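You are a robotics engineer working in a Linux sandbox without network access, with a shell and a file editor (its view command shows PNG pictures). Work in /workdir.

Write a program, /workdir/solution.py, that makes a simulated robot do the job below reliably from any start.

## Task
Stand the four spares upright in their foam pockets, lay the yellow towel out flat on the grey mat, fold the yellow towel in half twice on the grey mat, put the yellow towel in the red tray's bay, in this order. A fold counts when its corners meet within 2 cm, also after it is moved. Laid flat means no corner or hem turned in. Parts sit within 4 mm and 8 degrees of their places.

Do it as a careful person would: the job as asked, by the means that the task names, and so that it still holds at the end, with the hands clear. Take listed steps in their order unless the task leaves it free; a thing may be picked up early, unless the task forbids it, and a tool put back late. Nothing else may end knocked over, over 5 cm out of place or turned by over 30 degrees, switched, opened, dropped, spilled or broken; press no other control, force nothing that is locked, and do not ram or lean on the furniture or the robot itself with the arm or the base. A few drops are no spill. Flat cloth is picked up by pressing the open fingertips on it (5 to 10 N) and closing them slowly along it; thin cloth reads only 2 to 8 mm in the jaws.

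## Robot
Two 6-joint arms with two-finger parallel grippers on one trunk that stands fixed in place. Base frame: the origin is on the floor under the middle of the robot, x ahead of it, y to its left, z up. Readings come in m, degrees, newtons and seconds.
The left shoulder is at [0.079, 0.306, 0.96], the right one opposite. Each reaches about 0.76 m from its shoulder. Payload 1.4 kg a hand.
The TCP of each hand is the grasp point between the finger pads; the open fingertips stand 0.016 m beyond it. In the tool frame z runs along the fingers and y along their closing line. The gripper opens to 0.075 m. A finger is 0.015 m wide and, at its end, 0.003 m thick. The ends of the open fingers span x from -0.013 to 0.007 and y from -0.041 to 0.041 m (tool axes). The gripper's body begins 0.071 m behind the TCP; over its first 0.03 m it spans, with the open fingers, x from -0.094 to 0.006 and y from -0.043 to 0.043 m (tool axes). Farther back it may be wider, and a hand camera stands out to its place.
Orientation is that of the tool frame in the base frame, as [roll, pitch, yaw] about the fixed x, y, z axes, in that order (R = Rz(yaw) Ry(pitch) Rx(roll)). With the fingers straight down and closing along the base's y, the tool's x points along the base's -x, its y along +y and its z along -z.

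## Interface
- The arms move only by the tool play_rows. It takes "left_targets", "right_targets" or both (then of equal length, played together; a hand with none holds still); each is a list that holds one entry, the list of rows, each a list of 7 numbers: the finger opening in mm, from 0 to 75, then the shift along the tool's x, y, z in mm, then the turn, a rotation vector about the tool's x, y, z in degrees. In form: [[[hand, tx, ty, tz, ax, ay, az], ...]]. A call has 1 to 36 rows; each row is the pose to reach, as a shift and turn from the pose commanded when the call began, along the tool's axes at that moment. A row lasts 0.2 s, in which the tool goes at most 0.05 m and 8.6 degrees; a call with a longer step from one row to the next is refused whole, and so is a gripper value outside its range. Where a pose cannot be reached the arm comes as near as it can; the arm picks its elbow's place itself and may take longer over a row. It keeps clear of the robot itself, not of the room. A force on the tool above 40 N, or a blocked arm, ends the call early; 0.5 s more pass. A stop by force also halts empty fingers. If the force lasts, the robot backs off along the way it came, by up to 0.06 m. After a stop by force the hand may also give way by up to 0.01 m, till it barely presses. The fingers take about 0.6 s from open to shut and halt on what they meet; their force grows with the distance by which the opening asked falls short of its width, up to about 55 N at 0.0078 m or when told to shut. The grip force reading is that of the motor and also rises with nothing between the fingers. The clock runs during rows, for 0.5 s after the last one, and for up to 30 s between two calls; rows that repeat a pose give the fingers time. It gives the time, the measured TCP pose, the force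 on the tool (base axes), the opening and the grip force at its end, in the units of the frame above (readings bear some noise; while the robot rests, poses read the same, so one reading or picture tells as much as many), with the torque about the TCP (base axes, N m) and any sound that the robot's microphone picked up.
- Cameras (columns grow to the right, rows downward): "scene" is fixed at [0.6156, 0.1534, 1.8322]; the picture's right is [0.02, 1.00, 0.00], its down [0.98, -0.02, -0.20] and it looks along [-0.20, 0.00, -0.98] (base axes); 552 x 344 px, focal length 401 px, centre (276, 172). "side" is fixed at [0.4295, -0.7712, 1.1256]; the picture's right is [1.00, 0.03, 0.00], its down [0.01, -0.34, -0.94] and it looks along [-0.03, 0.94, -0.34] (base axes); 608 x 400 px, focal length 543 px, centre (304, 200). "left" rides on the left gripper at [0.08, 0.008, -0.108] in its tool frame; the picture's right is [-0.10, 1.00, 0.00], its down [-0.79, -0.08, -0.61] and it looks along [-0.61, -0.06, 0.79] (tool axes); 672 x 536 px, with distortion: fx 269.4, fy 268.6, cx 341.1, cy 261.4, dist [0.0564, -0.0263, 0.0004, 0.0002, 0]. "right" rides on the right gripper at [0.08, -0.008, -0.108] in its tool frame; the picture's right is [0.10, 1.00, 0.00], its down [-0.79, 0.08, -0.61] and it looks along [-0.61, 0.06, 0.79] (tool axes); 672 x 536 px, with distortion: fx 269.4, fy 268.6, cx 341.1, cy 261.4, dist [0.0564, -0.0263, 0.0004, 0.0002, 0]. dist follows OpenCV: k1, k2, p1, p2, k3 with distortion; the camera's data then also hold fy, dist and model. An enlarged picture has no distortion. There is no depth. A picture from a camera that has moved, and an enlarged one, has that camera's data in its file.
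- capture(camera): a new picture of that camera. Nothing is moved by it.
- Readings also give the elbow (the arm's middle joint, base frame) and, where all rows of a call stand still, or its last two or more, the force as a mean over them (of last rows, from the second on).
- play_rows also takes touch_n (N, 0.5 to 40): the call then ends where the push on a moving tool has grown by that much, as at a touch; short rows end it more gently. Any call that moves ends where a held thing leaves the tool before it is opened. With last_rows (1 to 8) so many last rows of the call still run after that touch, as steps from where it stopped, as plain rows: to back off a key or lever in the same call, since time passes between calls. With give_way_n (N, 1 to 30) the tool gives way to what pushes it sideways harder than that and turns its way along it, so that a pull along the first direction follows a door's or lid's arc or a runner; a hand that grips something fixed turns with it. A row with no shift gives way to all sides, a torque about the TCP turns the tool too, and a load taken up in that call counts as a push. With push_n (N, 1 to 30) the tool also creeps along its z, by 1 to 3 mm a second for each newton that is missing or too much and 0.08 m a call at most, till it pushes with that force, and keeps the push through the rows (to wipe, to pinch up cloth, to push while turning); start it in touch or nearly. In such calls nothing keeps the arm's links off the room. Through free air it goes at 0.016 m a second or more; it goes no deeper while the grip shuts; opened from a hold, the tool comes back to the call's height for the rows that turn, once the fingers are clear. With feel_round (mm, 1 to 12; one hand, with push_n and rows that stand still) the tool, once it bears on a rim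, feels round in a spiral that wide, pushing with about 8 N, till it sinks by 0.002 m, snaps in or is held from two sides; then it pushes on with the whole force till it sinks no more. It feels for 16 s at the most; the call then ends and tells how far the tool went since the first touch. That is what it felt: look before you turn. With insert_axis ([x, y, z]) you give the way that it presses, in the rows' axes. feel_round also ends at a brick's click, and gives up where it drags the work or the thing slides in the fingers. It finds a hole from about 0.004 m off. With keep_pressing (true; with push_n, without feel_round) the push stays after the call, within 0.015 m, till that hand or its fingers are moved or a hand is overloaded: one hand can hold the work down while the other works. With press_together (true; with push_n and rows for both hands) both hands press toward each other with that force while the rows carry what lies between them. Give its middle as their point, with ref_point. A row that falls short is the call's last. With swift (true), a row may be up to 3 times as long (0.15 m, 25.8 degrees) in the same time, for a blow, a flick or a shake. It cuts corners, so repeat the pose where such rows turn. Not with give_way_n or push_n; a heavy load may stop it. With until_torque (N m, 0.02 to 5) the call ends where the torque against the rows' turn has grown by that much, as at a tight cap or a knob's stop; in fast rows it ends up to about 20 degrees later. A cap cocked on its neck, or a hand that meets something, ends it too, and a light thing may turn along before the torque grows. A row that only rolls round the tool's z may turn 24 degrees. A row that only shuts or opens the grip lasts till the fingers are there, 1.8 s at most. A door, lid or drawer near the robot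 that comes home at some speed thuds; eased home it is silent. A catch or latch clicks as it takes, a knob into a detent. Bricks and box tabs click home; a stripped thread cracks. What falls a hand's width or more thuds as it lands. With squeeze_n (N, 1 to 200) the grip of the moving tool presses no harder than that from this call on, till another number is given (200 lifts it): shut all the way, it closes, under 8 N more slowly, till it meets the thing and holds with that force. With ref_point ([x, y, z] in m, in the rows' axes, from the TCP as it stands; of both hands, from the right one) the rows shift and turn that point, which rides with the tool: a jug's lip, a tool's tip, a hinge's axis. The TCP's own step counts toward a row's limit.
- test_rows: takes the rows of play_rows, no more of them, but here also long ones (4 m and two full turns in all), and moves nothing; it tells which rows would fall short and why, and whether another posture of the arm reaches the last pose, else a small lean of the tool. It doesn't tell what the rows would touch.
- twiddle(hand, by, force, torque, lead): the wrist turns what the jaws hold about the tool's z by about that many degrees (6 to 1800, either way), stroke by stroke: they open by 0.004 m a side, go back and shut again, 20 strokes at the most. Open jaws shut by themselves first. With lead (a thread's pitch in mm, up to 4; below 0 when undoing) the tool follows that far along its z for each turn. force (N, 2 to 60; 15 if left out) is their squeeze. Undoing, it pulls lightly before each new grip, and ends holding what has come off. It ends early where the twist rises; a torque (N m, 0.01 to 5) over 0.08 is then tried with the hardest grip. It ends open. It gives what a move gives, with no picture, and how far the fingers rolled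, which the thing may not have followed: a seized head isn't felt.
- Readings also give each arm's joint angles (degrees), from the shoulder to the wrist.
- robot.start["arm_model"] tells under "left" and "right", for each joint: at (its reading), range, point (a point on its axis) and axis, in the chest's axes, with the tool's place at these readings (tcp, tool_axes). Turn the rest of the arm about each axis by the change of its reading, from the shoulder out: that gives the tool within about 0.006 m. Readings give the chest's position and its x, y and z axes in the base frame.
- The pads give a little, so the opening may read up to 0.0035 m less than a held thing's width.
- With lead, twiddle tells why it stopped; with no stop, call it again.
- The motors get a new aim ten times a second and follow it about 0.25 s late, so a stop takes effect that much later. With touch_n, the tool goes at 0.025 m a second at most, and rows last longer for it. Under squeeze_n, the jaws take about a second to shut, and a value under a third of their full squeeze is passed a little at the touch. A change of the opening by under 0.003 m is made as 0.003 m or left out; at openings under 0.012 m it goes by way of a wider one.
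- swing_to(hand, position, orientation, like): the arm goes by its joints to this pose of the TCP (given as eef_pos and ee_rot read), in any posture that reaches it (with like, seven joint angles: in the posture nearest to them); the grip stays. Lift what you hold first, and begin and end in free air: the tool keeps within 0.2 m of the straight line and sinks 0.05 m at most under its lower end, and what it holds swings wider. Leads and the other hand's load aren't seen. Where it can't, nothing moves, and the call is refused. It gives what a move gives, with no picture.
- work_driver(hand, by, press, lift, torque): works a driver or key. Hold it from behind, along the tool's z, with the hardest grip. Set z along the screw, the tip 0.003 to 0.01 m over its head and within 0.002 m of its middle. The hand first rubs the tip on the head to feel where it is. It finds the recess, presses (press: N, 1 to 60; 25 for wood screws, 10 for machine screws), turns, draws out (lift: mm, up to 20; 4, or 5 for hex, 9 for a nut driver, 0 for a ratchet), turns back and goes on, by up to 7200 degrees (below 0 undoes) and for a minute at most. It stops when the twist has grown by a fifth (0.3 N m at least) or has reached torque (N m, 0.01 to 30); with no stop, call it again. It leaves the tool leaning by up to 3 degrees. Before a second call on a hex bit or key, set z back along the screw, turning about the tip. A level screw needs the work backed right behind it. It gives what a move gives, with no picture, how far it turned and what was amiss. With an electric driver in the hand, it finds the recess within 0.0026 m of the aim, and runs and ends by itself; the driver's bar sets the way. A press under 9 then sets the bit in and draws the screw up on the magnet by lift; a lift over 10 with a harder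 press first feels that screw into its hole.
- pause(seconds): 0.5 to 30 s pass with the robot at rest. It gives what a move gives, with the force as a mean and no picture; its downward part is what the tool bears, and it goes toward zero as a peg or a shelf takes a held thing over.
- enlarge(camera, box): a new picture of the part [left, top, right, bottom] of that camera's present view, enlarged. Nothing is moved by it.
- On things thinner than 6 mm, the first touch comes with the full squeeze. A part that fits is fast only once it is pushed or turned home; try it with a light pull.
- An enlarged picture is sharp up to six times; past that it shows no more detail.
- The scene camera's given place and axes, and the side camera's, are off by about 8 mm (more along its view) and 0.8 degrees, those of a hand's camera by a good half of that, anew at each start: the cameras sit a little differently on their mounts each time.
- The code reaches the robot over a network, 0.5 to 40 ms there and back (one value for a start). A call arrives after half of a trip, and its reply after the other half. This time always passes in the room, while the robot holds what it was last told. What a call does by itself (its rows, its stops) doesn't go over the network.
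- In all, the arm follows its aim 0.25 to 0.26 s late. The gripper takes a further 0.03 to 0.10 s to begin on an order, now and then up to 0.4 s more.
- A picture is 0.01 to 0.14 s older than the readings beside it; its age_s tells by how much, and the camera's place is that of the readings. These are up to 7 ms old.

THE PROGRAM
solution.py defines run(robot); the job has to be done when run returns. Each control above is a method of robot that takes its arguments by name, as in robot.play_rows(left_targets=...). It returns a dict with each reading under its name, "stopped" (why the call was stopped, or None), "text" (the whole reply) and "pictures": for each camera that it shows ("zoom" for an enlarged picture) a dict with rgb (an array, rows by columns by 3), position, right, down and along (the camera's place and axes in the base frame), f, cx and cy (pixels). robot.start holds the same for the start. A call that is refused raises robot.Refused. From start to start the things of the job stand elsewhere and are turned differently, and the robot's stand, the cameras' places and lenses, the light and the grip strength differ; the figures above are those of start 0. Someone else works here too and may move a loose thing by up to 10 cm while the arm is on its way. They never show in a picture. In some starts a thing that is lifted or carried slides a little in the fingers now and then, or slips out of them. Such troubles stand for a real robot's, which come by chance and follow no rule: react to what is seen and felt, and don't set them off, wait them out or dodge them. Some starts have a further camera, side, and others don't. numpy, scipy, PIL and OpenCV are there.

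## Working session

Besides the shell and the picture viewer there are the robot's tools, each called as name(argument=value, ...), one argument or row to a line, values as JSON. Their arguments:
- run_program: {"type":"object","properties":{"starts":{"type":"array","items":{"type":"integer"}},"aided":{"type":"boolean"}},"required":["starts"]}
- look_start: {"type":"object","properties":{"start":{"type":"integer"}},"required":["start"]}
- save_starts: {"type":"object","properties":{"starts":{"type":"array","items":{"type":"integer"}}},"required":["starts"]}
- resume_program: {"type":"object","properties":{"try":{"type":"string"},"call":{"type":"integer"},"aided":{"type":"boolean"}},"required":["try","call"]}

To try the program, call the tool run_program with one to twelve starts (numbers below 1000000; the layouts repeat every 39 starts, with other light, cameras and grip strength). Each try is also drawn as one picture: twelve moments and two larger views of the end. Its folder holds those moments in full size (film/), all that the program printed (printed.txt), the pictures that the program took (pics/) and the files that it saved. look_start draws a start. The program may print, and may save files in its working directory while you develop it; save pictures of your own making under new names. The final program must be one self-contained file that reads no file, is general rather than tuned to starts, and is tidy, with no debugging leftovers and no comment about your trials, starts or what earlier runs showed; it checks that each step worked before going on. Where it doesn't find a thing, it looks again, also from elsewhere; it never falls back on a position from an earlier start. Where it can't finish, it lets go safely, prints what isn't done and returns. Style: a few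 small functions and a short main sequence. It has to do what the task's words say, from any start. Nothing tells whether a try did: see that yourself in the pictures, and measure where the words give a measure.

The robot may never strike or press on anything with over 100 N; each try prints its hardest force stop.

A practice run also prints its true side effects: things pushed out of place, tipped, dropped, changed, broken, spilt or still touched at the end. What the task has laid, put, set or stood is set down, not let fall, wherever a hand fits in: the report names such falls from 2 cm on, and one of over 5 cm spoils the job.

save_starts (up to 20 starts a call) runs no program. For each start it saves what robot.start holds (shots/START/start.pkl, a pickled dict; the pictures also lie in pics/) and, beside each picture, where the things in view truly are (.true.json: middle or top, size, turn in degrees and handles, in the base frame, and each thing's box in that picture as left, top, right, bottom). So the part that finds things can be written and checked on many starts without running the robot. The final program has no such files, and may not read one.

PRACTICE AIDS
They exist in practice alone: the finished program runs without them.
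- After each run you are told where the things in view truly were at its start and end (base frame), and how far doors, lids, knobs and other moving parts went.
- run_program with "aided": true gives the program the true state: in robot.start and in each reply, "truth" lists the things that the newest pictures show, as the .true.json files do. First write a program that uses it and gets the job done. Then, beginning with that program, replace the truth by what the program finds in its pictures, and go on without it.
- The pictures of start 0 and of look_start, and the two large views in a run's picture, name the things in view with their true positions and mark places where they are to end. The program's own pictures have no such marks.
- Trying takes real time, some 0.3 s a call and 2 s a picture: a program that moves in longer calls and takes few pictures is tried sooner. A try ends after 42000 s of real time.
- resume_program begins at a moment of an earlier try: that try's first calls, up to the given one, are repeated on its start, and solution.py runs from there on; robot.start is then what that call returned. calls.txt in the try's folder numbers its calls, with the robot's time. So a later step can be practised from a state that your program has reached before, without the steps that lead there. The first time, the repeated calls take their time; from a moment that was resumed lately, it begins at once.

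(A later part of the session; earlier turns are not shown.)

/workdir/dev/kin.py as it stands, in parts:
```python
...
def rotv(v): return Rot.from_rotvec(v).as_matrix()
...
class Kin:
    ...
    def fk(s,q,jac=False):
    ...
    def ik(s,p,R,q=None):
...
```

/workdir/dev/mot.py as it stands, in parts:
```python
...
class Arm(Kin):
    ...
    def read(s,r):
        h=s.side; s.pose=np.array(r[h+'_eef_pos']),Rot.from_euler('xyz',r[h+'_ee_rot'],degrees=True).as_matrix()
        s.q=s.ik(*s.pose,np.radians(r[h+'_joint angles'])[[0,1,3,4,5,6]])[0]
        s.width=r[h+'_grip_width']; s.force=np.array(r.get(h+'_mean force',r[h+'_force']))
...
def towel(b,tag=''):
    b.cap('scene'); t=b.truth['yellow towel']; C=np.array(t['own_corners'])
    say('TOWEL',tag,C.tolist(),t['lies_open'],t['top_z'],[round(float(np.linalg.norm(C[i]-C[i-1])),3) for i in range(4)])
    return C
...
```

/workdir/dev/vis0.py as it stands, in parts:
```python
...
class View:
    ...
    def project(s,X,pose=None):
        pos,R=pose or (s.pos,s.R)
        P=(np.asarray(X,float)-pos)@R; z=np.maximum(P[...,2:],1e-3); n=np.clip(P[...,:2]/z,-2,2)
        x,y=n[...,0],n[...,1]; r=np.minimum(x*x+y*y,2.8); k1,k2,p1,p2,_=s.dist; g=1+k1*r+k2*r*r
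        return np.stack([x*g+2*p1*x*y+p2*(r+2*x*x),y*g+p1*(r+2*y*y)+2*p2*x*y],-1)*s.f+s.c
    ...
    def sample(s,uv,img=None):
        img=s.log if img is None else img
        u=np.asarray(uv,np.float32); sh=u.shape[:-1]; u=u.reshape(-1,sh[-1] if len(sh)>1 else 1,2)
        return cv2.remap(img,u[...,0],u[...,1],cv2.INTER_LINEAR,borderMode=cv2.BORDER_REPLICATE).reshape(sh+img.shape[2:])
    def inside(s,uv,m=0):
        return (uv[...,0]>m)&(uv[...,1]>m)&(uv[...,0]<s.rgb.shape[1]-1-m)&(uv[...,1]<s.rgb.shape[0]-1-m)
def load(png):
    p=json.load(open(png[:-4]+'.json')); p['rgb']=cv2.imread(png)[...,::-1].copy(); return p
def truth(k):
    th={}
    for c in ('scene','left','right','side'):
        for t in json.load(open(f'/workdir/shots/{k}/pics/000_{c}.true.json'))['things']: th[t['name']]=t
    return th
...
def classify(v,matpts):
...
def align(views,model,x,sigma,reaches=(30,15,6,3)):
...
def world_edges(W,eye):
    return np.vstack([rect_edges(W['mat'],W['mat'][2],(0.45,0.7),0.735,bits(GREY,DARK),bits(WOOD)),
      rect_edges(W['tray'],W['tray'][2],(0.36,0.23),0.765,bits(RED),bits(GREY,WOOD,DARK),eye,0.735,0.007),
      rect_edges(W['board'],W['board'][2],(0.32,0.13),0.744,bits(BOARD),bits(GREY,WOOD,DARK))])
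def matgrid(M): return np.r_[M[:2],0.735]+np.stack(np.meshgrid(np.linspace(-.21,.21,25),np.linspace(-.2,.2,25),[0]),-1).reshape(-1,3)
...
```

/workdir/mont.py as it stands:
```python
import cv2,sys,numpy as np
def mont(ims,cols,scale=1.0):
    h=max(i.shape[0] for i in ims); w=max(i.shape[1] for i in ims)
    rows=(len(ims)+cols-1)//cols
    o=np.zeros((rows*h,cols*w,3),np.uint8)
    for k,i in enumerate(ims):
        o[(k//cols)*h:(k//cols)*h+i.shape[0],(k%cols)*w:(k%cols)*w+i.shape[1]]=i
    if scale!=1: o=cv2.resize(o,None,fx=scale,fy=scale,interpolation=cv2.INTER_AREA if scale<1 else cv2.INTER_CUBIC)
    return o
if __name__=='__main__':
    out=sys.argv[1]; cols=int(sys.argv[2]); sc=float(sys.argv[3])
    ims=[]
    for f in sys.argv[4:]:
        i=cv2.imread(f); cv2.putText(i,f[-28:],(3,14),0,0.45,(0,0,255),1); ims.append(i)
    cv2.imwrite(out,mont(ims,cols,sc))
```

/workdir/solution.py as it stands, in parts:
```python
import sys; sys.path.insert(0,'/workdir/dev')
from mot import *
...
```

run_program(
  starts=[9,5,12,19],
  aided=true,
)

```text
start 9: the program ran to its end; ended at 38 s after 44 calls; force stops 0; side effects: co towel is still touched; picture: runs/010_start9/film.png
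truly, at the start (base frame, m): small solder reel middle [0.246, 0.474, 0.761], turned 13.0 degrees; flux jar middle [0.343, 0.463, 0.761], turned 143.0 degrees; crimp box middle [0.494, 0.369, 0.76], turned 7.0 degrees; white run capacitor middle [0.373, 0.39, 0.772], turned -50.0 degrees; yellow towel middle [0.326, 0.121, 0.758], its own corners [[0.342, 0.208, 0.738], [0.399, 0.115, 0.739], [0.362, -0.029, 0.738], [0.378, 0.184, 0.765]], 26% lying open; grey mat top [0.39, 0.135, 0.735], turned -90.0 degrees; red tray's bay top [0.407, -0.195, 0.739], turned -90.0 degrees; narrow spares board middle [0.339, 0.429, 0.739], turned -89.0 degrees; red call-out tray middle [0.365, -0.195, 0.75], turned -90.0 degrees
truly, at the end (base frame, m): small solder reel middle [0.246, 0.474, 0.761], turned 13.0 degrees; flux jar middle [0.343, 0.463, 0.761], turned 143.0 degrees; crimp box middle [0.494, 0.369, 0.76], turned 7.0 degrees; white run capacitor middle [0.373, 0.39, 0.772], turned -50.0 degrees; yellow towel middle [0.332, 0.01, 0.747], its own corners [[0.251, 0.046, 0.738], [0.434, 0.111, 0.738], [0.176, -0.041, 0.774], [0.365, 0.066, 0.743]], 37% lying open; grey mat top [0.39, 0.135, 0.735], turned -90.0 degrees; red tray's bay top [0.407, -0.195, 0.739], turned -90.0 degrees; red call-out tray middle [0.365, -0.195, 0.75], turned -90.0 degrees; narrow spares board middle [0.339, 0.429, 0.739], turned -89.0 degrees

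start 5: the program ran to its end; ended at 45 s after 41 calls; force stops 0; side effects: none; picture: runs/010_start5/film.png
truly, at the start (base frame, m): small solder reel middle [0.292, 0.507, 0.761], turned -57.0 degrees; flux jar middle [0.33, 0.438, 0.761], turned -159.0 degrees; crimp box middle [0.475, 0.397, 0.76], turned -56.0 degrees; white run capacitor middle [0.261, 0.363, 0.75], turned 2.0 degrees; yellow towel middle [0.376, 0.171, 0.758], its own corners [[0.392, 0.258, 0.738], [0.449, 0.165, 0.739], [0.412, 0.021, 0.738], [0.428, 0.234, 0.765]], 26% lying open; grey mat top [0.44, 0.185, 0.735], turned -90.0 degrees; red tray's bay top [0.457, -0.145, 0.739], turned -90.0 degrees; narrow spares board middle [0.391, 0.461, 0.739], turned -91.0 degrees; red call-out tray middle [0.415, -0.145, 0.75], turned -90.0 degrees; blue t-shirt middle [0.576, 0.667, 0.781], its own corners (two of the hem, then the upper outer ends) [[0.619, 0.765, 0.737], [0.6, 0.733, 0.736], [0.536, 0.764, 0.766], [0.55, 0.763, 0.739]], the middle of its top edge [0.555, 0.608, 0.814], 12% lying open
truly, at the end (base frame, m): small solder reel middle [0.292, 0.507, 0.761], turned -57.0 degrees; flux jar middle [0.33, 0.438, 0.761], turned -159.0 degrees; crimp box middle [0.475, 0.397, 0.76], turned -56.0 degrees; white run capacitor middle [0.261, 0.363, 0.75], turned 2.0 degrees; yellow towel middle [0.457, 0.16, 0.743], its own corners [[0.432, 0.293, 0.738], [0.495, 0.111, 0.739], [0.582, 0.027, 0.761], [0.592, 0.272, 0.738]], 57% lying open; grey mat top [0.44, 0.185, 0.735], turned -90.0 degrees; red tray's bay top [0.457, -0.145, 0.739], turned -90.0 degrees; red call-out tray middle [0.415, -0.145, 0.75], turned -90.0 degrees; narrow spares board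 middle [0.391, 0.461, 0.739], turned -91.0 degrees

start 12: the program ran to its end; ended at 35 s after 25 calls; force stops 0; side effects: none; picture: runs/010_start12/film.png
truly, at the start (base frame, m): small solder reel middle [0.329, 0.34, 0.757], turned 164.0 degrees; flux jar middle [0.217, 0.479, 0.761], turned 115.0 degrees; crimp box middle [0.342, 0.489, 0.758], turned 3.0 degrees; white run capacitor middle [0.292, 0.424, 0.772], turned -178.0 degrees; yellow towel middle [0.326, 0.121, 0.758], its own corners [[0.342, 0.208, 0.738], [0.399, 0.115, 0.739], [0.362, -0.029, 0.738], [0.378, 0.184, 0.765]], 26% lying open; grey mat top [0.39, 0.135, 0.735], turned -90.0 degrees; red tray's bay top [0.407, -0.195, 0.739], turned -90.0 degrees; narrow spares board middle [0.363, 0.417, 0.739], turned -91.0 degrees; red call-out tray middle [0.365, -0.195, 0.75], turned -90.0 degrees; blue t-shirt middle [0.526, 0.617, 0.781], its own corners (two of the hem, then the upper outer ends) [[0.569, 0.715, 0.737], [0.55, 0.683, 0.736], [0.486, 0.714, 0.766], [0.5, 0.713, 0.739]], the middle of its top edge [0.505, 0.558, 0.814], 12% lying open
truly, at the end (base frame, m): small solder reel middle [0.329, 0.34, 0.757], turned 164.0 degrees; flux jar middle [0.217, 0.479, 0.761], turned 115.0 degrees; crimp box middle [0.342, 0.489, 0.758], turned 3.0 degrees; white run capacitor middle [0.292, 0.424, 0.772], turned -178.0 degrees; yellow towel middle [0.358, 0.129, 0.75], its own corners [[0.342, 0.11, 0.738], [0.368, 0.286, 0.738], [0.36, -0.05, 0.74], [0.4, 0.151, 0.758]], 34% lying open; grey mat top [0.39, 0.135, 0.735], turned -90.0 degrees; red tray's bay top [0.407, -0.195, 0.739], turned -90.0 degrees; red call-out tray middle [0.365, -0.195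, 0.75], turned -90.0 degrees; narrow spares board middle [0.363, 0.417, 0.739], turned -91.0 degrees; blue t-shirt middle [0.526, 0.617, 0.781], its own corners (two of the hem, then the upper outer ends) [[0.569, 0.715, 0.737], [0.55, 0.683, 0.736], [0.486, 0.714, 0.766], [0.5, 0.713, 0.739]], the middle of its top edge [0.505, 0.558, 0.814], 12% lying open

start 19: the program ran to its end; ended at 36 s after 24 calls; force stops 0; side effects: none; picture: runs/010_start19/film.png
truly, at the start (base frame, m): small solder reel middle [0.441, 0.374, 0.761], turned -160.0 degrees; flux jar middle [0.205, 0.498, 0.757], turned 9.0 degrees; crimp box middle [0.275, 0.359, 0.76], turned 126.0 degrees; white run capacitor middle [0.436, 0.461, 0.772], turned -180.0 degrees; yellow towel middle [0.326, 0.121, 0.758], its own corners [[0.342, 0.208, 0.738], [0.399, 0.115, 0.739], [0.362, -0.029, 0.738], [0.378, 0.184, 0.765]], 26% lying open; grey mat top [0.39, 0.135, 0.735], turned -90.0 degrees; red tray's bay top [0.407, -0.195, 0.739], turned -90.0 degrees; narrow spares board middle [0.344, 0.423, 0.739], turned -88.0 degrees; red call-out tray middle [0.365, -0.195, 0.75], turned -90.0 degrees; blue t-shirt middle [0.526, 0.617, 0.781], its own corners (two of the hem, then the upper outer ends) [[0.569, 0.715, 0.737], [0.55, 0.683, 0.736], [0.486, 0.714, 0.766], [0.5, 0.713, 0.739]], the middle of its top edge [0.505, 0.558, 0.814], 12% lying open
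truly, at the end (base frame, m): small solder reel middle [0.441, 0.374, 0.761], turned -160.0 degrees; flux jar middle [0.205, 0.498, 0.757], turned 9.0 degrees; crimp box middle [0.275, 0.359, 0.76], turned 126.0 degrees; white run capacitor middle [0.436, 0.461, 0.772], turned -180.0 degrees; yellow towel middle [0.342, 0.1, 0.748], its own corners [[0.311, 0.081, 0.738], [0.479, 0.181, 0.738], [0.198, -0.05, 0.738], [0.316, 0.164, 0.753]], 36% lying open; grey mat top [0.39, 0.135, 0.735], turned -90.0 degrees; red tray's bay top [0.407, -0.195, 0.739], turned -90.0 degrees; red call-out tray middle [0.365, -0.195, 0.75], turned -90.0 degrees; narrow spares board middle [0.344, 0.423, 0.739], turned -88.0 degrees; blue t-shirt middle [0.526, 0.617, 0.781], its own corners (two of the hem, then the upper outer ends) [[0.569, 0.715, 0.737], [0.55, 0.683, 0.736], [0.486, 0.714, 0.766], [0.5, 0.713, 0.739]], the middle of its top edge [0.505, 0.558, 0.814], 12% lying open
```

```bash
cd /workdir; grep -vE '^(LOC|best|  fix|over|down t=[0-9]\.|press)' runs/010_start5/log.txt | cut -c1-170; grep -E '^(TOWEL|STOP|lift|SHORT|UNRE)' runs/010_start9/log.txt | cut -c1-170;  grep -E '^(TOWEL|STOP|lift|SHORT|UNRE)' runs/010_start12/log.txt | cut -c1-170; cd runs; python ../mont.py ../v/a.png 4 0.6 $(ls 010_start5/pics/*_side.png | tail -2) $(ls 010_start5/pics/*zoom.png) $(ls 010_start9/pics/*_side.png | tail -2) $(ls 010_start9/pics/*zoom.png) $(ls 010_start12/pics/*_side.png | tail -1) $(ls 010_start12/pics/*_left.png | tail -2) 010_start12/pics/*zoom.png $(ls 010_start19/pics/*_side.png | tail -1) $(ls 010_start19/pics/*_left.png | tail -2) 010_start19/pics/*zoom.png
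```

```text
shut t=14.7 right p=[0.3983 0.0458 0.7545] e=[1.6 4.9 0.2] r=[ 1.4  0.6 -0.4] F=[-4.04 -3.03  7.76] w=0.0053 g=8.2  
lift t=16.6 right p=[0.3971 0.0467 0.7949] e=[-1.2  0.9  0.4] r=[0.  0.2 0.1] F=[-0.1 -1.  -1.4] w=0.0028 g=57.2  
TOWEL  [[0.392, 0.258, 0.738], [0.449, 0.165, 0.739], [0.416, 0.038, 0.789], [0.429, 0.233, 0.766]] 0.26 0.802 [0.053, 0.109, 0.14, 0.197]
down t=22.2 left p=[0.4235 0.2149 0.7718] e=[ 3.2 -2.   4.3] r=[-0.3 -0.7 -0.1] F=[-0.9 -0.1  1.5] w=0.0252 g=0.0  
shut t=29.4 left p=[0.418  0.2191 0.7638] e=[-2.3  2.2 -3.7] r=[ 0.2  0.3 -0.2] F=[-0.53 -0.52  2.  ] w=0.0035 g=6.6  
lift t=31.1 left p=[0.4175 0.2195 0.8046] e=[-0.5  0.4  0.8] r=[-0.2  0.   0.2] F=[-0.1 -0.6 -1.8] w=0.0024 g=56.7  
up t=33.6 left p=[0.3406 0.2722 1.068 ] e=[ 0.6 -2.8  8. ] r=[ 0.1 -1.5  0. ] F=[ 0.3 -1.1 -1.8] w=0.0024 g=56.8  
up t=33.6 right p=[0.3398 0.0576 1.0626] e=[-0.2  2.6  2.6] r=[ 1.1 -0.1 -0.2] F=[ 0.5  1.  -1. ] w=0.0028 g=56.1  
TOWEL  [[0.387, 0.278, 0.738], [0.462, 0.148, 0.739], [0.357, 0.054, 1.06], [0.358, 0.271, 1.052]] 0.25 1.065 [0.315, 0.15, 0.351, 0.217]
up t=34.5 left p=[0.3417 0.2779 1.0571] e=[ 1.7 -7.1 -2.9] r=[-1.   0.8 -0.4] F=[ 0.5 -1.8  0.2] w=0.0024 g=56.7  
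up t=34.5 right p=[0.3417 0.0532 1.0614] e=[1.7 8.2 1.4] r=[ 1.6 -0.6 -0.5] F=[2.2 6.6 2.7] w=0.0028 g=57.0  
TOWEL  [[0.386, 0.279, 0.738], [0.462, 0.147, 0.739], [0.357, 0.051, 1.059], [0.36, 0.274, 1.039]] 0.25 1.059 [0.302, 0.152, 0.35, 0.224]
up t=35.4 left p=[0.3371 0.2819 1.0604] e=[ -2.9 -13.1   0.4] r=[-2.4  0.3 -1.6] F=[ 2.1 -4.6  1.6] w=0.0021 g=56.9  
up t=35.4 right p=[0.3424 0.0514 1.0653] e=[ 2.4 16.4  5.3] r=[ 4.2 -1.  -0.4] F=[2.6 7.2 3.2] w=0.0028 g=56.8  
TOWEL  [[0.385, 0.279, 0.738], [0.461, 0.145, 0.739], [0.357, 0.05, 1.063], [0.355, 0.277, 1.043]] 0.25 1.063 [0.306, 0.154, 0.353, 0.228]
UNREACHABLE right [0.54  0.043 0.79 ] 0.0111
UNREACHABLE right [0.555 0.043 0.775] 0.0153
UNREACHABLE right [0.57  0.043 0.76 ] 0.0193
down t=39.5 left p=[0.5689 0.2766 0.761 ] e=[ -1.1 -10.4   1. ] r=[-2.2  0.4 -0.8] F=[-5.7 -2.4  1.8] w=0.0024 g=56.7  
down t=39.5 right p=[0.5558 0.0514 0.7754] e=[-14.2   8.4  15.4] r=[ 4.6 -3.   0.1] F=[-6.7 -1.9  2.7] w=0.0028 g=57.2  
TOWEL held [[0.432, 0.293, 0.738], [0.495, 0.112, 0.739], [0.572, 0.047, 0.775], [0.582, 0.27, 0.741]] 0.54 0.775 [0.152, 0.192, 0.107, 0.226]
UNREACHABLE right [0.56433333 0.03826667 0.79073333] 0.0048
UNREACHABLE right [0.56716667 0.04063333 0.81536667] 0.0184
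UNREACHABLE right [0.57  0.043 0.84 ] 0.0287
TOWEL laid [[0.432, 0.293, 0.738], [0.495, 0.111, 0.739], [0.582, 0.027, 0.761], [0.592, 0.272, 0.738]] 0.57 0.77 [0.161, 0.193, 0.123, 0.246]
STOP stopped in row 3 (right hand): the held thing left the tool; the commanded pose is now the measured one [0.0326]
lift t=11.4 right p=[ 0.348  -0.0034  0.795 ] e=[ 2.7  2.8 -1.6] r=[ 0.6 -0.5  0. ] F=[-0.8 -0.7 -1.7] w=0.0038 g=52.1  
TOWEL  [[0.342, 0.208, 0.738], [0.399, 0.115, 0.739], [0.357, -0.007, 0.781], [0.379, 0.183, 0.766]] 0.26 0.803 [0.053, 0.109, 0.136, 0.192]
lift t=25.5 left p=[0.3751 0.1661 0.8126] e=[ 5.9 -2.3  1.9] r=[-0.2 -0.4  0.2] F=[-0.3  0.  -2.3] w=0.0 g=0.1  
TOWEL  [[0.298, 0.213, 0.738], [0.403, 0.097, 0.738], [0.299, 0.011, 1.053], [0.36, 0.037, 0.828]] 0.3 1.055 [0.207, 0.156, 0.343, 0.235]
TOWEL  [[0.288, 0.199, 0.738], [0.4, 0.083, 0.738], [0.298, -0.002, 1.05], [0.357, 0.023, 0.824]] 0.3 1.052 [0.208, 0.161, 0.339, 0.235]
TOWEL  [[0.282, 0.189, 0.738], [0.398, 0.079, 0.738], [0.299, -0.013, 1.052], [0.36, 0.029, 0.827]] 0.3 1.054 [0.199, 0.16, 0.342, 0.237]
TOWEL  [[0.276, 0.181, 0.738], [0.397, 0.074, 0.738], [0.3, -0.022, 1.053], [0.358, 0.023, 0.828]] 0.3 1.055 [0.199, 0.162, 0.343, 0.237]
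SHORT ["row 21 (row 21: the arm would meet the robot's body; short by 0.007 m and 1.0 degrees)"]
TOWEL held [[0.251, 0.046, 0.738], [0.434, 0.111, 0.738], [0.214, -0.024, 0.764], [0.365, 0.066, 0.743]] 0.36 0.782 [0.116, 0.194, 0.259, 0.177]
SHORT ["row 1 (row 1: the arm would meet the robot's body; short by 0.007 m and 0.0 degrees)"]
SHORT ["row 1 (row 1: the arm would meet the robot's body; short by 0.02 m and 2.0 degrees)"]
TOWEL laid [[0.251, 0.046, 0.738], [0.434, 0.111, 0.738], [0.175, -0.04, 0.774], [0.365, 0.066, 0.743]] 0.37 0.782 [0.116, 0.194, 0.302, 0.22]
lift t=11.7 right p=[ 0.3501 -0.0043  0.7935] e=[ 2.5  1.5 -1.2] r=[ 0.6 -0.5 -0. ] F=[ 0.5 -0.7 -1.1] w=0.004 g=57.8  
TOWEL hang [[0.295, 0.131, 0.738], [0.333, 0.193, 0.809], [0.35, 0.094, 1.143], [0.389, 0.119, 0.926]] 0.14 1.154 [0.211, 0.102, 0.349, 0.222]
UNREACHABLE left [0.26708571 0.34728571 0.9459    ] 0.0283
UNREACHABLE left [0.26854286 0.34114286 0.94795   ] 0.0536
UNREACHABLE left [0.27  0.335 0.95 ] 0.0807
UNREACHABLE left [0.2915625 0.353025  0.9276875] 0.013
UNREACHABLE left [0.305625 0.35045  0.930875] 0.0321
UNREACHABLE left [0.3196875 0.347875  0.9340625] 0.0535
UNREACHABLE left [0.33375 0.3453  0.93725] 0.0781
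UNREACHABLE left [0.3478125 0.342725  0.9404375] 0.1075
UNREACHABLE left [0.361875 0.34015  0.943625] 0.1466
UNREACHABLE left [0.3759375 0.337575  0.9468125] 0.2941
UNREACHABLE left [0.39  0.335 0.95 ] 0.3144
UNREACHABLE right [0.35676667 0.22655    1.10891667] 0.013
UNREACHABLE right [0.36  0.255 1.1  ] 0.0233
UNREACHABLE right [0.35833333 0.2325     1.075     ] 0.0118
TOWEL laid [[0.342, 0.11, 0.738], [0.368, 0.286, 0.738], [0.36, -0.05, 0.74], [0.4, 0.151, 0.758]] 0.34 0.784 [0.074, 0.178, 0.336, 0.206]
```

View /workdir/v/a.png

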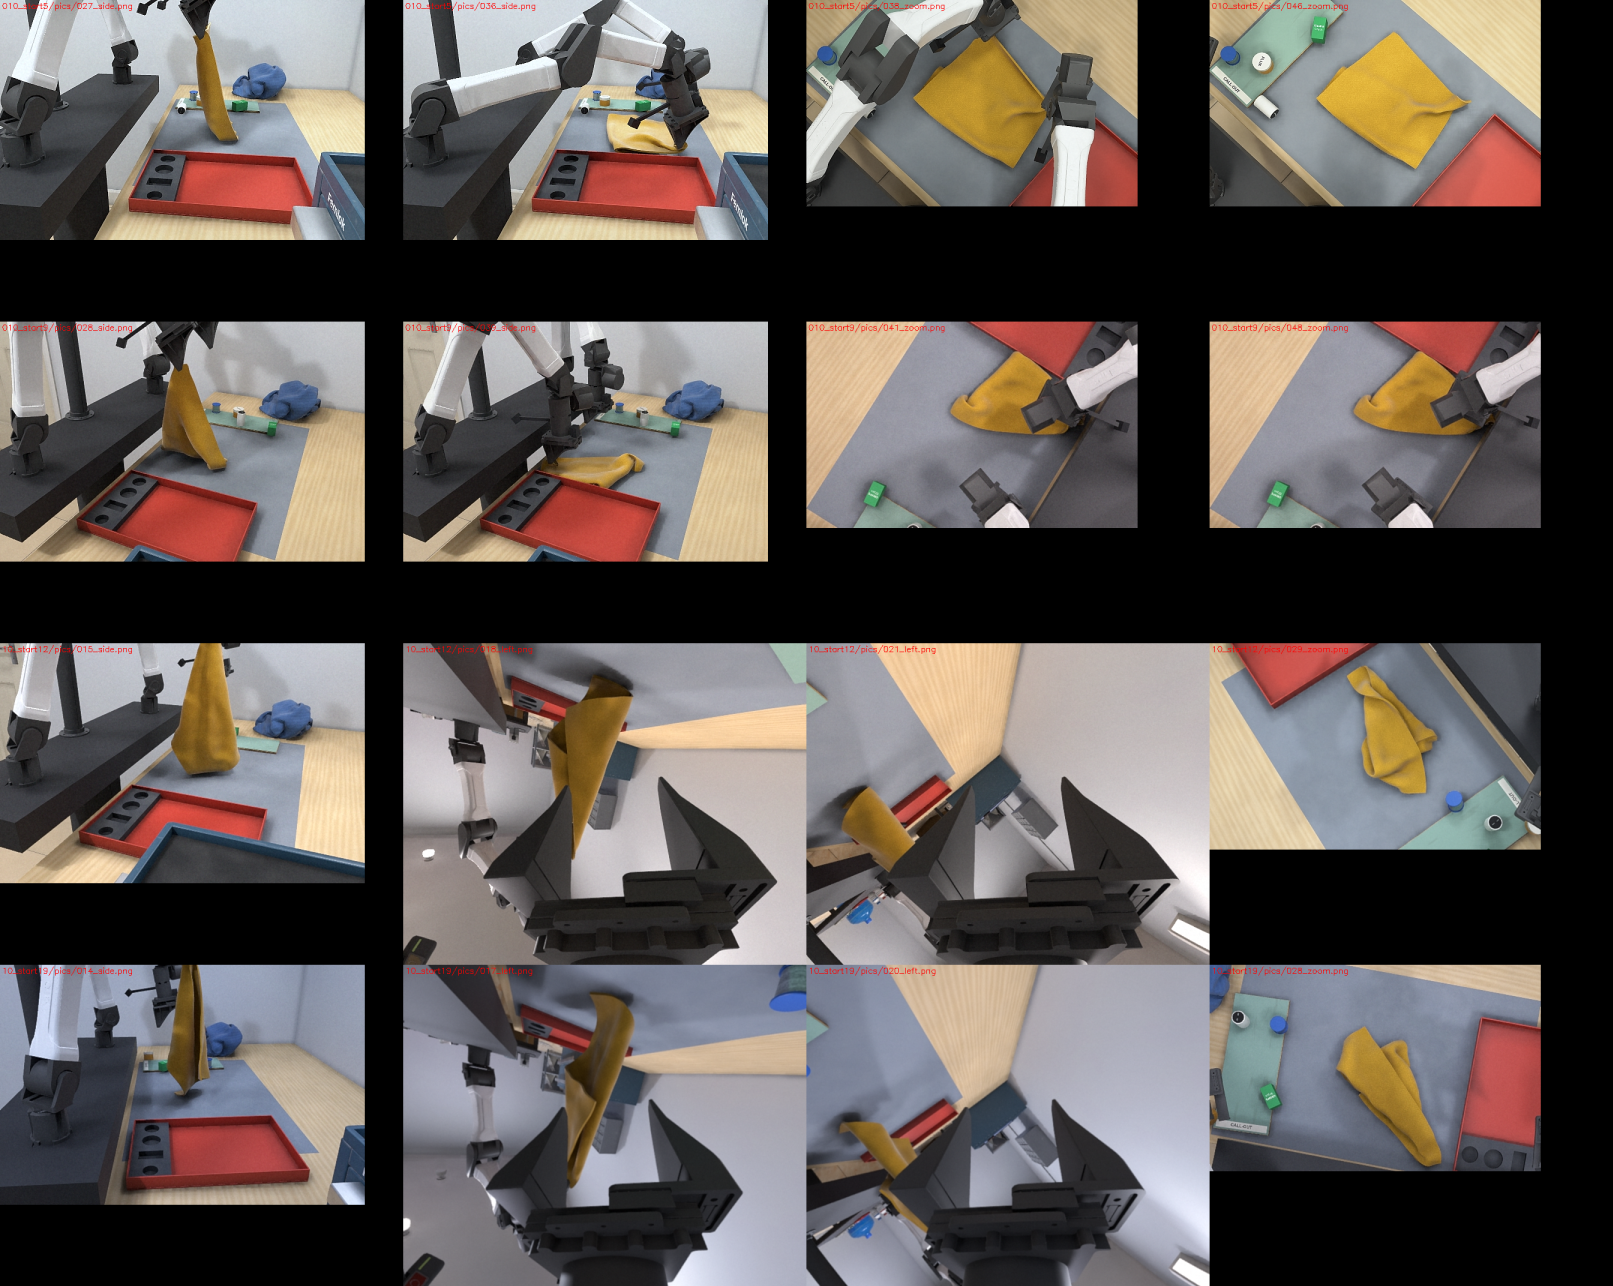

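```bash
cd /workdir; ls runs/006_start0/pics | head -30 | tr '\n' ' '; cat > dev/top.py <<'E'
import sys; sys.path[:0]=['/workdir/dev','/workdir']
from vis0 import *
from mont import mont
def ortho(v,c,half=(0.25,0.25),res=0.001,z=0.74):
    xs=c[0]+np.arange(-half[0],half[0],res); ys=c[1]+np.arange(-half[1],half[1],res)
    X=np.stack(np.meshgrid(xs,ys,[z],indexing='ij'),-1)[:,:,0]
    uv=v.project(X); im=v.sample(uv,v.rgb)[...,::-1].copy(); im[~v.inside(uv)]=0; return im
def fitted(pic,W):
    v=classify(View(pic),matgrid(W['mat']))
    def model(i,x,ref): return (v.pos+x[:3],rotv(x[3:6])@v.R),world_edges(W,v.pos)
    x,cov,e=align([v],model,np.zeros(6),[.01]*3+[.02]*3,(24,12,6,3)); v.pos,v.R=model(0,x,x)[0]; return v
def worldof(k):
    T=truth(k); M=np.array(T['grey mat']['top']); B=T['narrow spares board']
    return {'mat':np.r_[M[:2],0],'tray':np.r_[M[:2]+[-0.025,-0.33],0],'board':np.r_[B['centre'][:2],np.radians(B['yaw']+90)]}
E
python - <<'E'
import sys; sys.path[:0]=['/workdir/dev','/workdir']
from top import *
import glob
ims=[]
for k in (0,5):
  W=worldof(k); C=np.array(truth(k)['yellow towel']['own_corners']); M=W['mat']
  for f in sorted(glob.glob(f'runs/006_start{k}/pics/*_zoom.png')):
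    v=fitted(load(f),W); uv=v.project(C)
    if v.inside(uv).all():
        im=v.rgb[...,::-1].copy(); s=2; im=cv2.resize(im,None,fx=s,fy=s,interpolation=cv2.INTER_CUBIC)
        for i,u in enumerate(uv): cv2.circle(im,(int(u[0]*s),int(u[1]*s)),3,(0,0,255),1); cv2.putText(im,str(i),(int(u[0]*s)+5,int(u[1]*s)),0,0.5,(0,0,255),1)
        c=(uv.mean(0)*s).astype(int); ims.append(im[max(0,c[1]-250):c[1]+250,max(0,c[0]-330):c[0]+330]); print(f); break
cv2.imwrite('v/a.png',mont(ims,2,1))
E
```

```text
000_left.json 000_left.png 000_right.json 000_right.png 000_scene.json 000_scene.png 000_side.json 000_side.png 004_left.json 004_left.png 005_right.json 005_right.png 009_left.json 009_left.png 010_right.json 010_right.png 015_left.json 015_left.png 016_right.json 016_right.png 019_left.json 019_left.png 020_right.json 020_right.png 024_left.json 024_left.png 025_right.json 025_right.png 030_left.json 030_left.png Traceback (most recent call last):
  File "<stdin>", line 13, in <module>
  File "/workdir/mont.py", line 3, in mont
    h=max(i.shape[0] for i in ims); w=max(i.shape[1] for i in ims)
ValueError: max() iterable argument is empty
```

View /workdir/v/a.png

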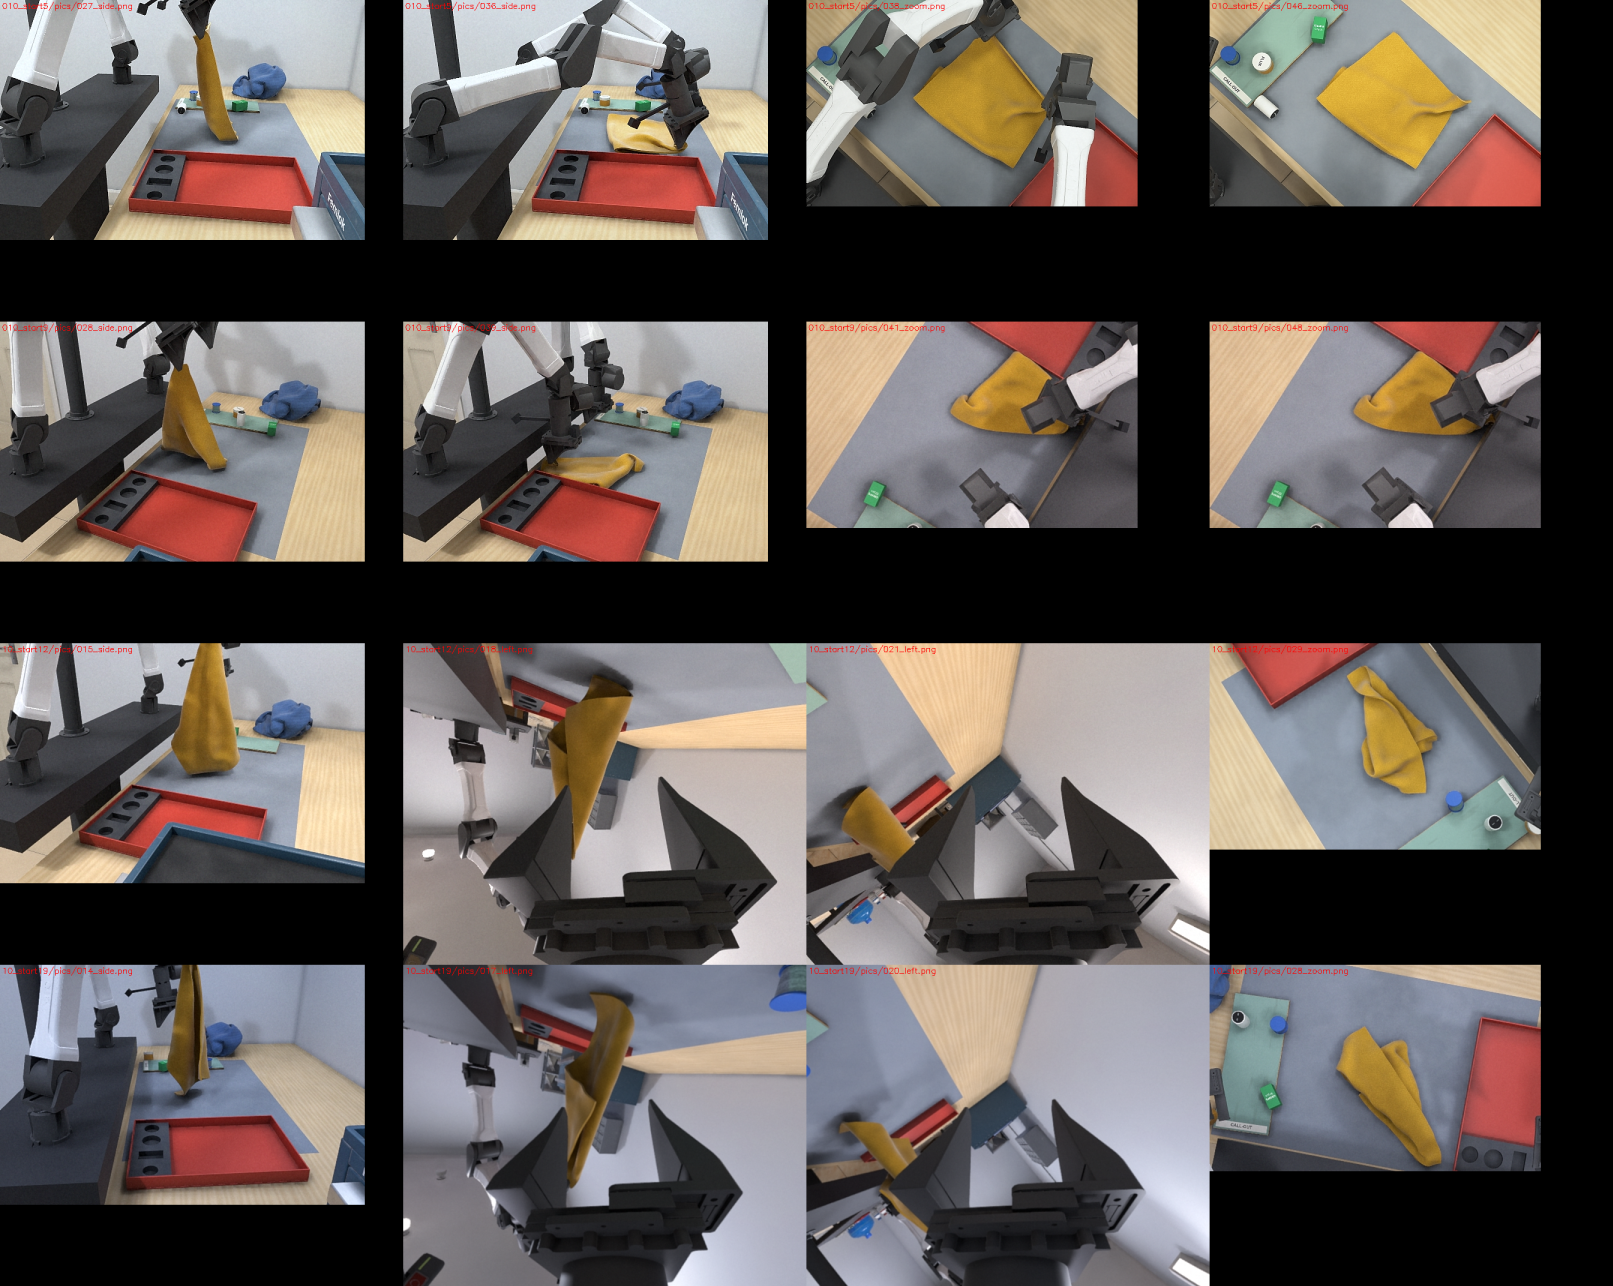

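```bash
cd /workdir; ls runs/00[3-7]*/pics/*zoom.png | head -20 | tr '\n' ' '; python - <<'E'
import sys; sys.path[:0]=['/workdir/dev','/workdir']
from top import *
import glob,re
ims=[]
for f in sorted(glob.glob(f'runs/00[3-7]_*/pics/*_zoom.png')):
    k=int(re.search(r'start(\d+)',f)[1]); W=worldof(k); C=np.array(truth(k)['yellow towel']['own_corners']); M=W['mat']
    v=View(load(f)); uv=v.project(C)
    if v.inside(uv).all() and len(ims)<2:
        im=v.rgb[...,::-1].copy()
        for i,u in enumerate(uv): cv2.circle(im,(int(u[0]),int(u[1])),3,(0,0,255),1); cv2.putText(im,str(i),(int(u[0])+5,int(u[1])),0,0.5,(0,0,255),1)
        ims.append(im); print(f)
ims.append(cv2.imread(sorted(glob.glob('runs/010_start5/pics/*_left.png'))[1]))
ims.append(cv2.imread(sorted(glob.glob('runs/010_start9/pics/*_left.png'))[1]))
cv2.imwrite('v/b.png',mont(ims,2,1))
E
```

```text
runs/003_start0/pics/002_zoom.png runs/003_start0/pics/003_zoom.png runs/003_start0/pics/004_zoom.png runs/003_start0/pics/005_zoom.png runs/003_start0/pics/006_zoom.png runs/003_start0/pics/007_zoom.png runs/003_start0/pics/009_zoom.png runs/005_start12/pics/032_zoom.png runs/005_start19/pics/031_zoom.png runs/005_start9/pics/024_zoom.png runs/007_start12/pics/032_zoom.png runs/007_start19/pics/032_zoom.png runs/007_start5/pics/033_zoom.png runs/007_start9/pics/023_zoom.png runs/003_start0/pics/002_zoom.png
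runs/005_start12/pics/032_zoom.png
```

View /workdir/v/b.png

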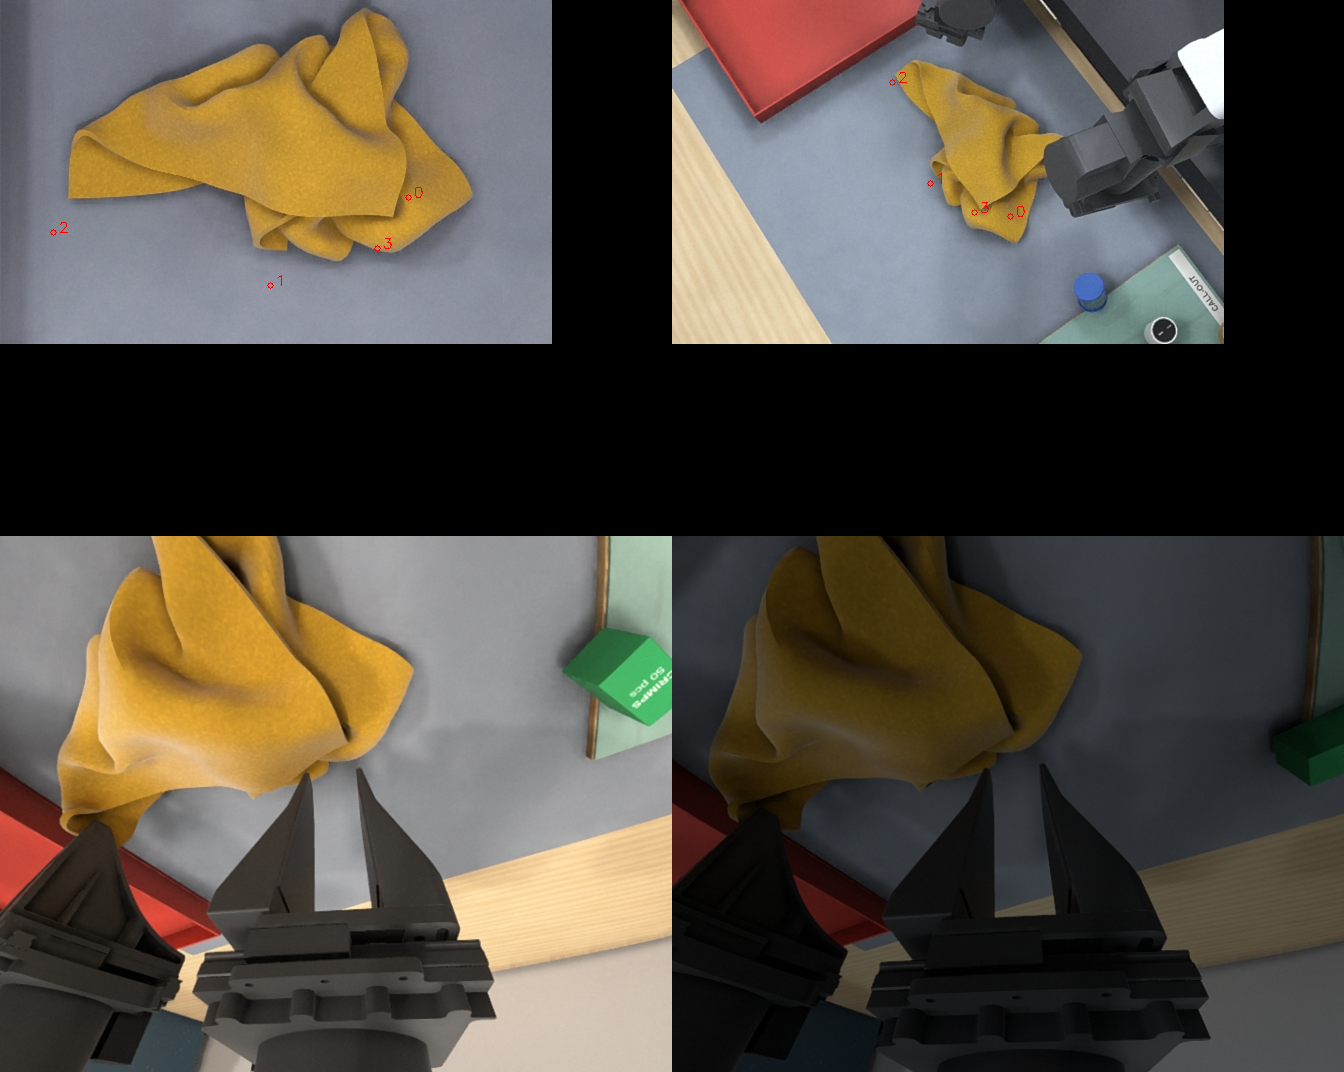

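```bash
cd /workdir/dev; cat > an4.py <<'E'
from vis0 import *
from kin import *
np.set_printoptions(linewidth=200,suppress=True,precision=2)
D=pickle.load(open('poses.pkl','rb'))
def skew(v): return np.array([[0,-v[2],v[1]],[v[2],0,-v[0]],[-v[1],v[0],0]])
G={}
for d in D: G.setdefault((d['k'],d['h']),[]).append(d)
def tau(K,q):
    p,R,J=K.fk(q,True); c=p-0.12*R[:,2]-0.03*R[:,0]
    Jc=J[:3]-skew(c-p)@J[3:]
    return Jc[2]
def feats(K,d,mode):
    q=K.ik(d['p'],d['R'],d['q'])[0]; p,R,J=K.fk(q,True); cam=R@np.array([0.08,0,-0.108])
    C=np.block([[R,skew(cam)@R],[np.zeros((3,3)),R]])
    F=[J,C]; s=[np.full(6,0.03),np.r_[[0.003]*3,[0.005]*3]]
    if 'g' in mode: F.append(J*tau(K,q)); s.append(np.full(6,0.05))
    if 'l' in mode: F.append(J*(q-K.at)); s.append(np.full(6,0.02))
    if 's' in mode: F+= [J*np.sin(q),J*np.cos(q)]; s+=[np.full(6,0.015)]*2
    if 'b' in mode: F.append(np.block([[np.eye(3),-skew(p-K.pt[0])],[np.zeros((3,3)),np.eye(3)]])); s.append(np.r_[[0.003]*3,[0.005]*3])
    return np.hstack(F),np.concatenate(s)
for mode in ['','g','l','s','b','gl','gs','gb','glb']:
    res=[];P=[];loo=[]
    for (k,h),L in G.items():
        K=Kin(pickle.load(open(f'../shots/{k}/start.pkl','rb')),h)
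        L=[d for d in L if np.sqrt(np.diag(d['cov'])[:3].sum())<0.004 and d['e']<0.5]
        if len(L)<5: continue
        Fs=[feats(K,d,mode) for d in L]; s=Fs[0][1]
        Wt=[np.linalg.inv(d['cov']+np.diag([0.0007]*3+[0.003]*3)**2) for d in L]
        def fit(idx):
            H=np.diag(s**-2)+sum(Fs[i][0].T@Wt[i]@Fs[i][0] for i in idx); return np.linalg.solve(H,sum(Fs[i][0].T@Wt[i]@L[i]['x'] for i in idx))
        th=fit(range(len(L))); P.append(th)
        for i,d in enumerate(L):
            T=np.kron(np.eye(2),d['R'].T)
            res.append(T@(d['x']-Fs[i][0]@th)); loo.append(T@(d['x']-Fs[i][0]@fit([j for j in range(len(L)) if j!=i])))
    u=np.r_[[1000]*3,[57.3]*3]; P=np.array(P)
    print(mode,len(res),len(P),'fit',np.sqrt(np.mean(np.square(res),0))*u,'loo',np.sqrt(np.mean(np.square(loo),0))*u)
    if mode in('gl',): print(' mean',np.degrees(P.mean(0)),'\n sd',np.degrees(P.std(0)))
print('meas sd',np.median([np.sqrt(np.diag(d['cov'])) for d in D],0)*u)
s=pickle.load(open('../shots/0/start.pkl','rb'))['arm_model']['left']; print({k:np.round(v,3).tolist() for k,v in s.items()})
E
python an4.py
```

```text
 214 24 fit [2.1  2.38 1.46 0.32 0.46 0.68] loo [2.62 2.97 1.77 0.38 0.56 0.77]
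g 214 24 fit [2.03 2.28 1.4  0.27 0.43 0.68] loo [2.58 2.88 1.73 0.33 0.55 0.77]
l 214 24 fit [1.77 1.73 1.31 0.25 0.39 0.53] loo [2.44 2.39 1.65 0.31 0.51 0.7 ]
s 214 24 fit [1.75 1.72 1.31 0.25 0.39 0.52] loo [2.42 2.38 1.65 0.31 0.51 0.72]
b 214 24 fit [1.65 1.62 1.25 0.27 0.45 0.67] loo [2.32 2.26 1.62 0.33 0.56 0.77]
gl 214 24 fit [1.76 1.71 1.3  0.25 0.38 0.53] loo [2.46 2.39 1.68 0.3  0.5  0.7 ]
 mean [-0.06 -0.02 -0.5   0.12  0.01 -0.68 -0.01  0.01  0.02 -0.29 -0.13 -0.01  0.   -0.05 -0.77 -1.75 -0.21  0.06 -1.09 -0.08 -0.24 -1.31  0.06 -0.77] 
 sd [0.94 1.54 1.97 2.4  1.56 1.84 0.26 0.16 0.16 0.3  0.32 0.08 0.   1.64 2.11 1.12 0.52 0.4  0.97 0.68 0.72 1.08 0.35 0.59]
gs 214 24 fit [1.74 1.71 1.3  0.24 0.38 0.52] loo [2.43 2.38 1.68 0.3  0.51 0.72]
gb 214 24 fit [1.65 1.58 1.26 0.24 0.4  0.67] loo [2.38 2.25 1.69 0.3  0.53 0.77]
glb 214 24 fit [1.58 1.5  1.13 0.23 0.35 0.5 ] loo [2.4  2.26 1.59 0.29 0.49 0.67]
meas sd [0.9  0.39 0.52 0.08 0.18 0.09]Traceback (most recent call last):
  File "/workdir/dev/an4.py", line 39, in <module>
    s=pickle.load(open('../shots/0/start.pkl','rb'))['arm_model']['left']; print({k:np.round(v,3).tolist() for k,v in s.items()})
                                                                                    ~~~~~~~~^^^^^
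    return _wrapfunc(a, 'round', decimals=decimals, out=out)
    return _wrapit(obj, method, *args, **kwds)
    result = getattr(arr, method)(*args, **kwds)
numpy._core._exceptions._UFuncOutputCastingError: Cannot cast ufunc 'multiply' output from dtype('float64') to dtype('bool') with casting rule 'same_kind'
```

```bash
cd /workdir/dev; python - <<'E'
import pickle
L=pickle.load(open('../runs/006_start0/log.pkl','rb'))
print(len(L)); print({k:(type(v).__name__) for k,v in L[0].items()}); 
for e in L[:8]: print({k:(v if k not in('pics','rep') else list(v)[:2]) for k,v in e.items() if k not in ('left','right')}, e.get('left') and list(e['left']))
s=pickle.load(open('../shots/0/start.pkl','rb'))['arm_model']['left']; print(s)
E
```

```text
24
{'tag': 'str', 'cmd': 'dict', 'rep': 'dict', 'pics': 'NoneType'}Traceback (most recent call last):
  File "<stdin>", line 4, in <module>
TypeError: 'NoneType' object is not iterable
```

```bash
cd /workdir/dev; python - <<'E'
import re
s=open('an4.py').read()
s=s.replace("def tau(","""for (k,h),L in G.items():
    K=Kin(pickle.load(open(f'../shots/{k}/start.pkl','rb')),h); E=pickle.load(open(f'../runs/006_start{k}/log.pkl','rb'))
    prev=K.at; bl={w:np.zeros(6) for w in (0.3,0.6,1.2)}; i=0
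    for en in E:
        q=np.radians(en['rep'][h+'_joint angles'])[[0,1,3,4,5,6]]
        for w in bl: bl[w]=np.clip(bl[w]+(q-prev)/np.radians(w),-1,1)
        prev=q
        if en['pics']: L[i]['bl']={w:v.copy() for w,v in bl.items()}; L[i]['lag']=K.ik(*en['cmd'][h],q)[0]-q; i+=1
def tau(""",1)
s=s.replace("    if 'b' in mode","""    for c,w in zip('123',(0.3,0.6,1.2)):
        if c in mode: F.append(J*d['bl'][w]); s.append(np.full(6,0.01))
    if 'd' in mode: F.append(J*np.tanh(d['lag']/0.002)); s.append(np.full(6,0.01))
    if 'b' in mode""")
s=s.replace("['','g','l','s','b','gl','gs','gb','glb']","['','1','2','3','d','g1','g1b','g1l']").replace("in('gl',)","in('g1',)")
s=s[:s.rindex("s=pickle.load(open('../shots/0")]
open('an4.py','w').write(s)
E
python an4.py; python -c "
import pickle;print(pickle.load(open('../shots/0/start.pkl','rb'))['arm_model']['left'])"
```

```text
 214 24 fit [2.1  2.38 1.46 0.32 0.46 0.68] loo [2.62 2.97 1.77 0.38 0.56 0.77]
1 214 24 fit [1.68 1.58 1.33 0.27 0.41 0.35] loo [2.31 2.19 1.75 0.34 0.54 0.46]
2 214 24 fit [1.68 1.58 1.33 0.27 0.41 0.34] loo [2.28 2.2  1.76 0.34 0.54 0.46]
3 214 24 fit [1.68 1.61 1.33 0.27 0.41 0.34] loo [2.28 2.26 1.77 0.35 0.53 0.46]
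d 214 24 fit [1.72 1.69 1.3  0.27 0.41 0.35] loo [2.42 2.31 1.82 0.34 0.53 0.46]
g1 214 24 fit [1.66 1.55 1.28 0.25 0.39 0.34] loo [2.31 2.18 1.77 0.33 0.52 0.46]
 mean [ 0.03 -0.04 -0.59  0.43 -0.04 -0.54 -0.    0.   -0.06 -0.22 -0.1   0.    0.   -0.48 -1.18 -2.76 -0.18 -0.09 -0.22 -0.05 -0.01 -0.19 -0.03 -0.47] 
 sd [0.66 2.19 1.8  2.14 1.53 1.84 0.22 0.15 0.2  0.3  0.32 0.08 0.   1.86 2.18 1.73 0.42 0.17 0.14 0.15 0.15 0.13 0.12 0.29]
g1b 214 24 fit [1.43 1.14 1.08 0.23 0.35 0.33] loo [2.21 1.75 1.6  0.31 0.5  0.45]
g1l 214 24 fit [1.54 1.36 1.18 0.24 0.37 0.32] loo [2.37 2.15 1.75 0.32 0.53 0.53]
meas sd [0.9  0.39 0.52 0.08 0.18 0.09]
{'at': [-17.37, 8.03, 0.0, 102.22, 69.29, 90.56, -18.41], 'range': [[-148.0, 173.0], [-88.0, 118.0], [0.0, 0.0], [2.0, 175.0], [-88.0, 88.0], [2.0, 178.0], [-118.0, 118.0]], 'point': [[0.06, 0.3, -0.0409], [0.0791, 0.3059, 0.0], [0.0791, 0.3059, 0.0], [0.1143, 0.317, 0.2614], [0.3535, 0.3918, 0.2329], [0.3917, 0.4038, 0.1592], [0.3542, 0.3924, 0.1236]], 'axis': [[0.0, 0.0, -1.0], [-0.2986, 0.9544, 0.0], [0.0, 0.0, 0.0], [-0.2986, 0.9544, 0.0], [-0.2986, 0.9544, 0.0], [0.9544, 0.2986, 0.0078], [-0.0046, -0.0116, 0.9999]], 'slides': [False, False, False, False, False, False, False], 'tcp': [0.3108, 0.3947, -0.0076], 'tool_axes': [[-0.9998, 0.0181, -0.0044], [0.018, 0.9998, 0.0117], [0.0046, 0.0116, -0.9999]]}
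```

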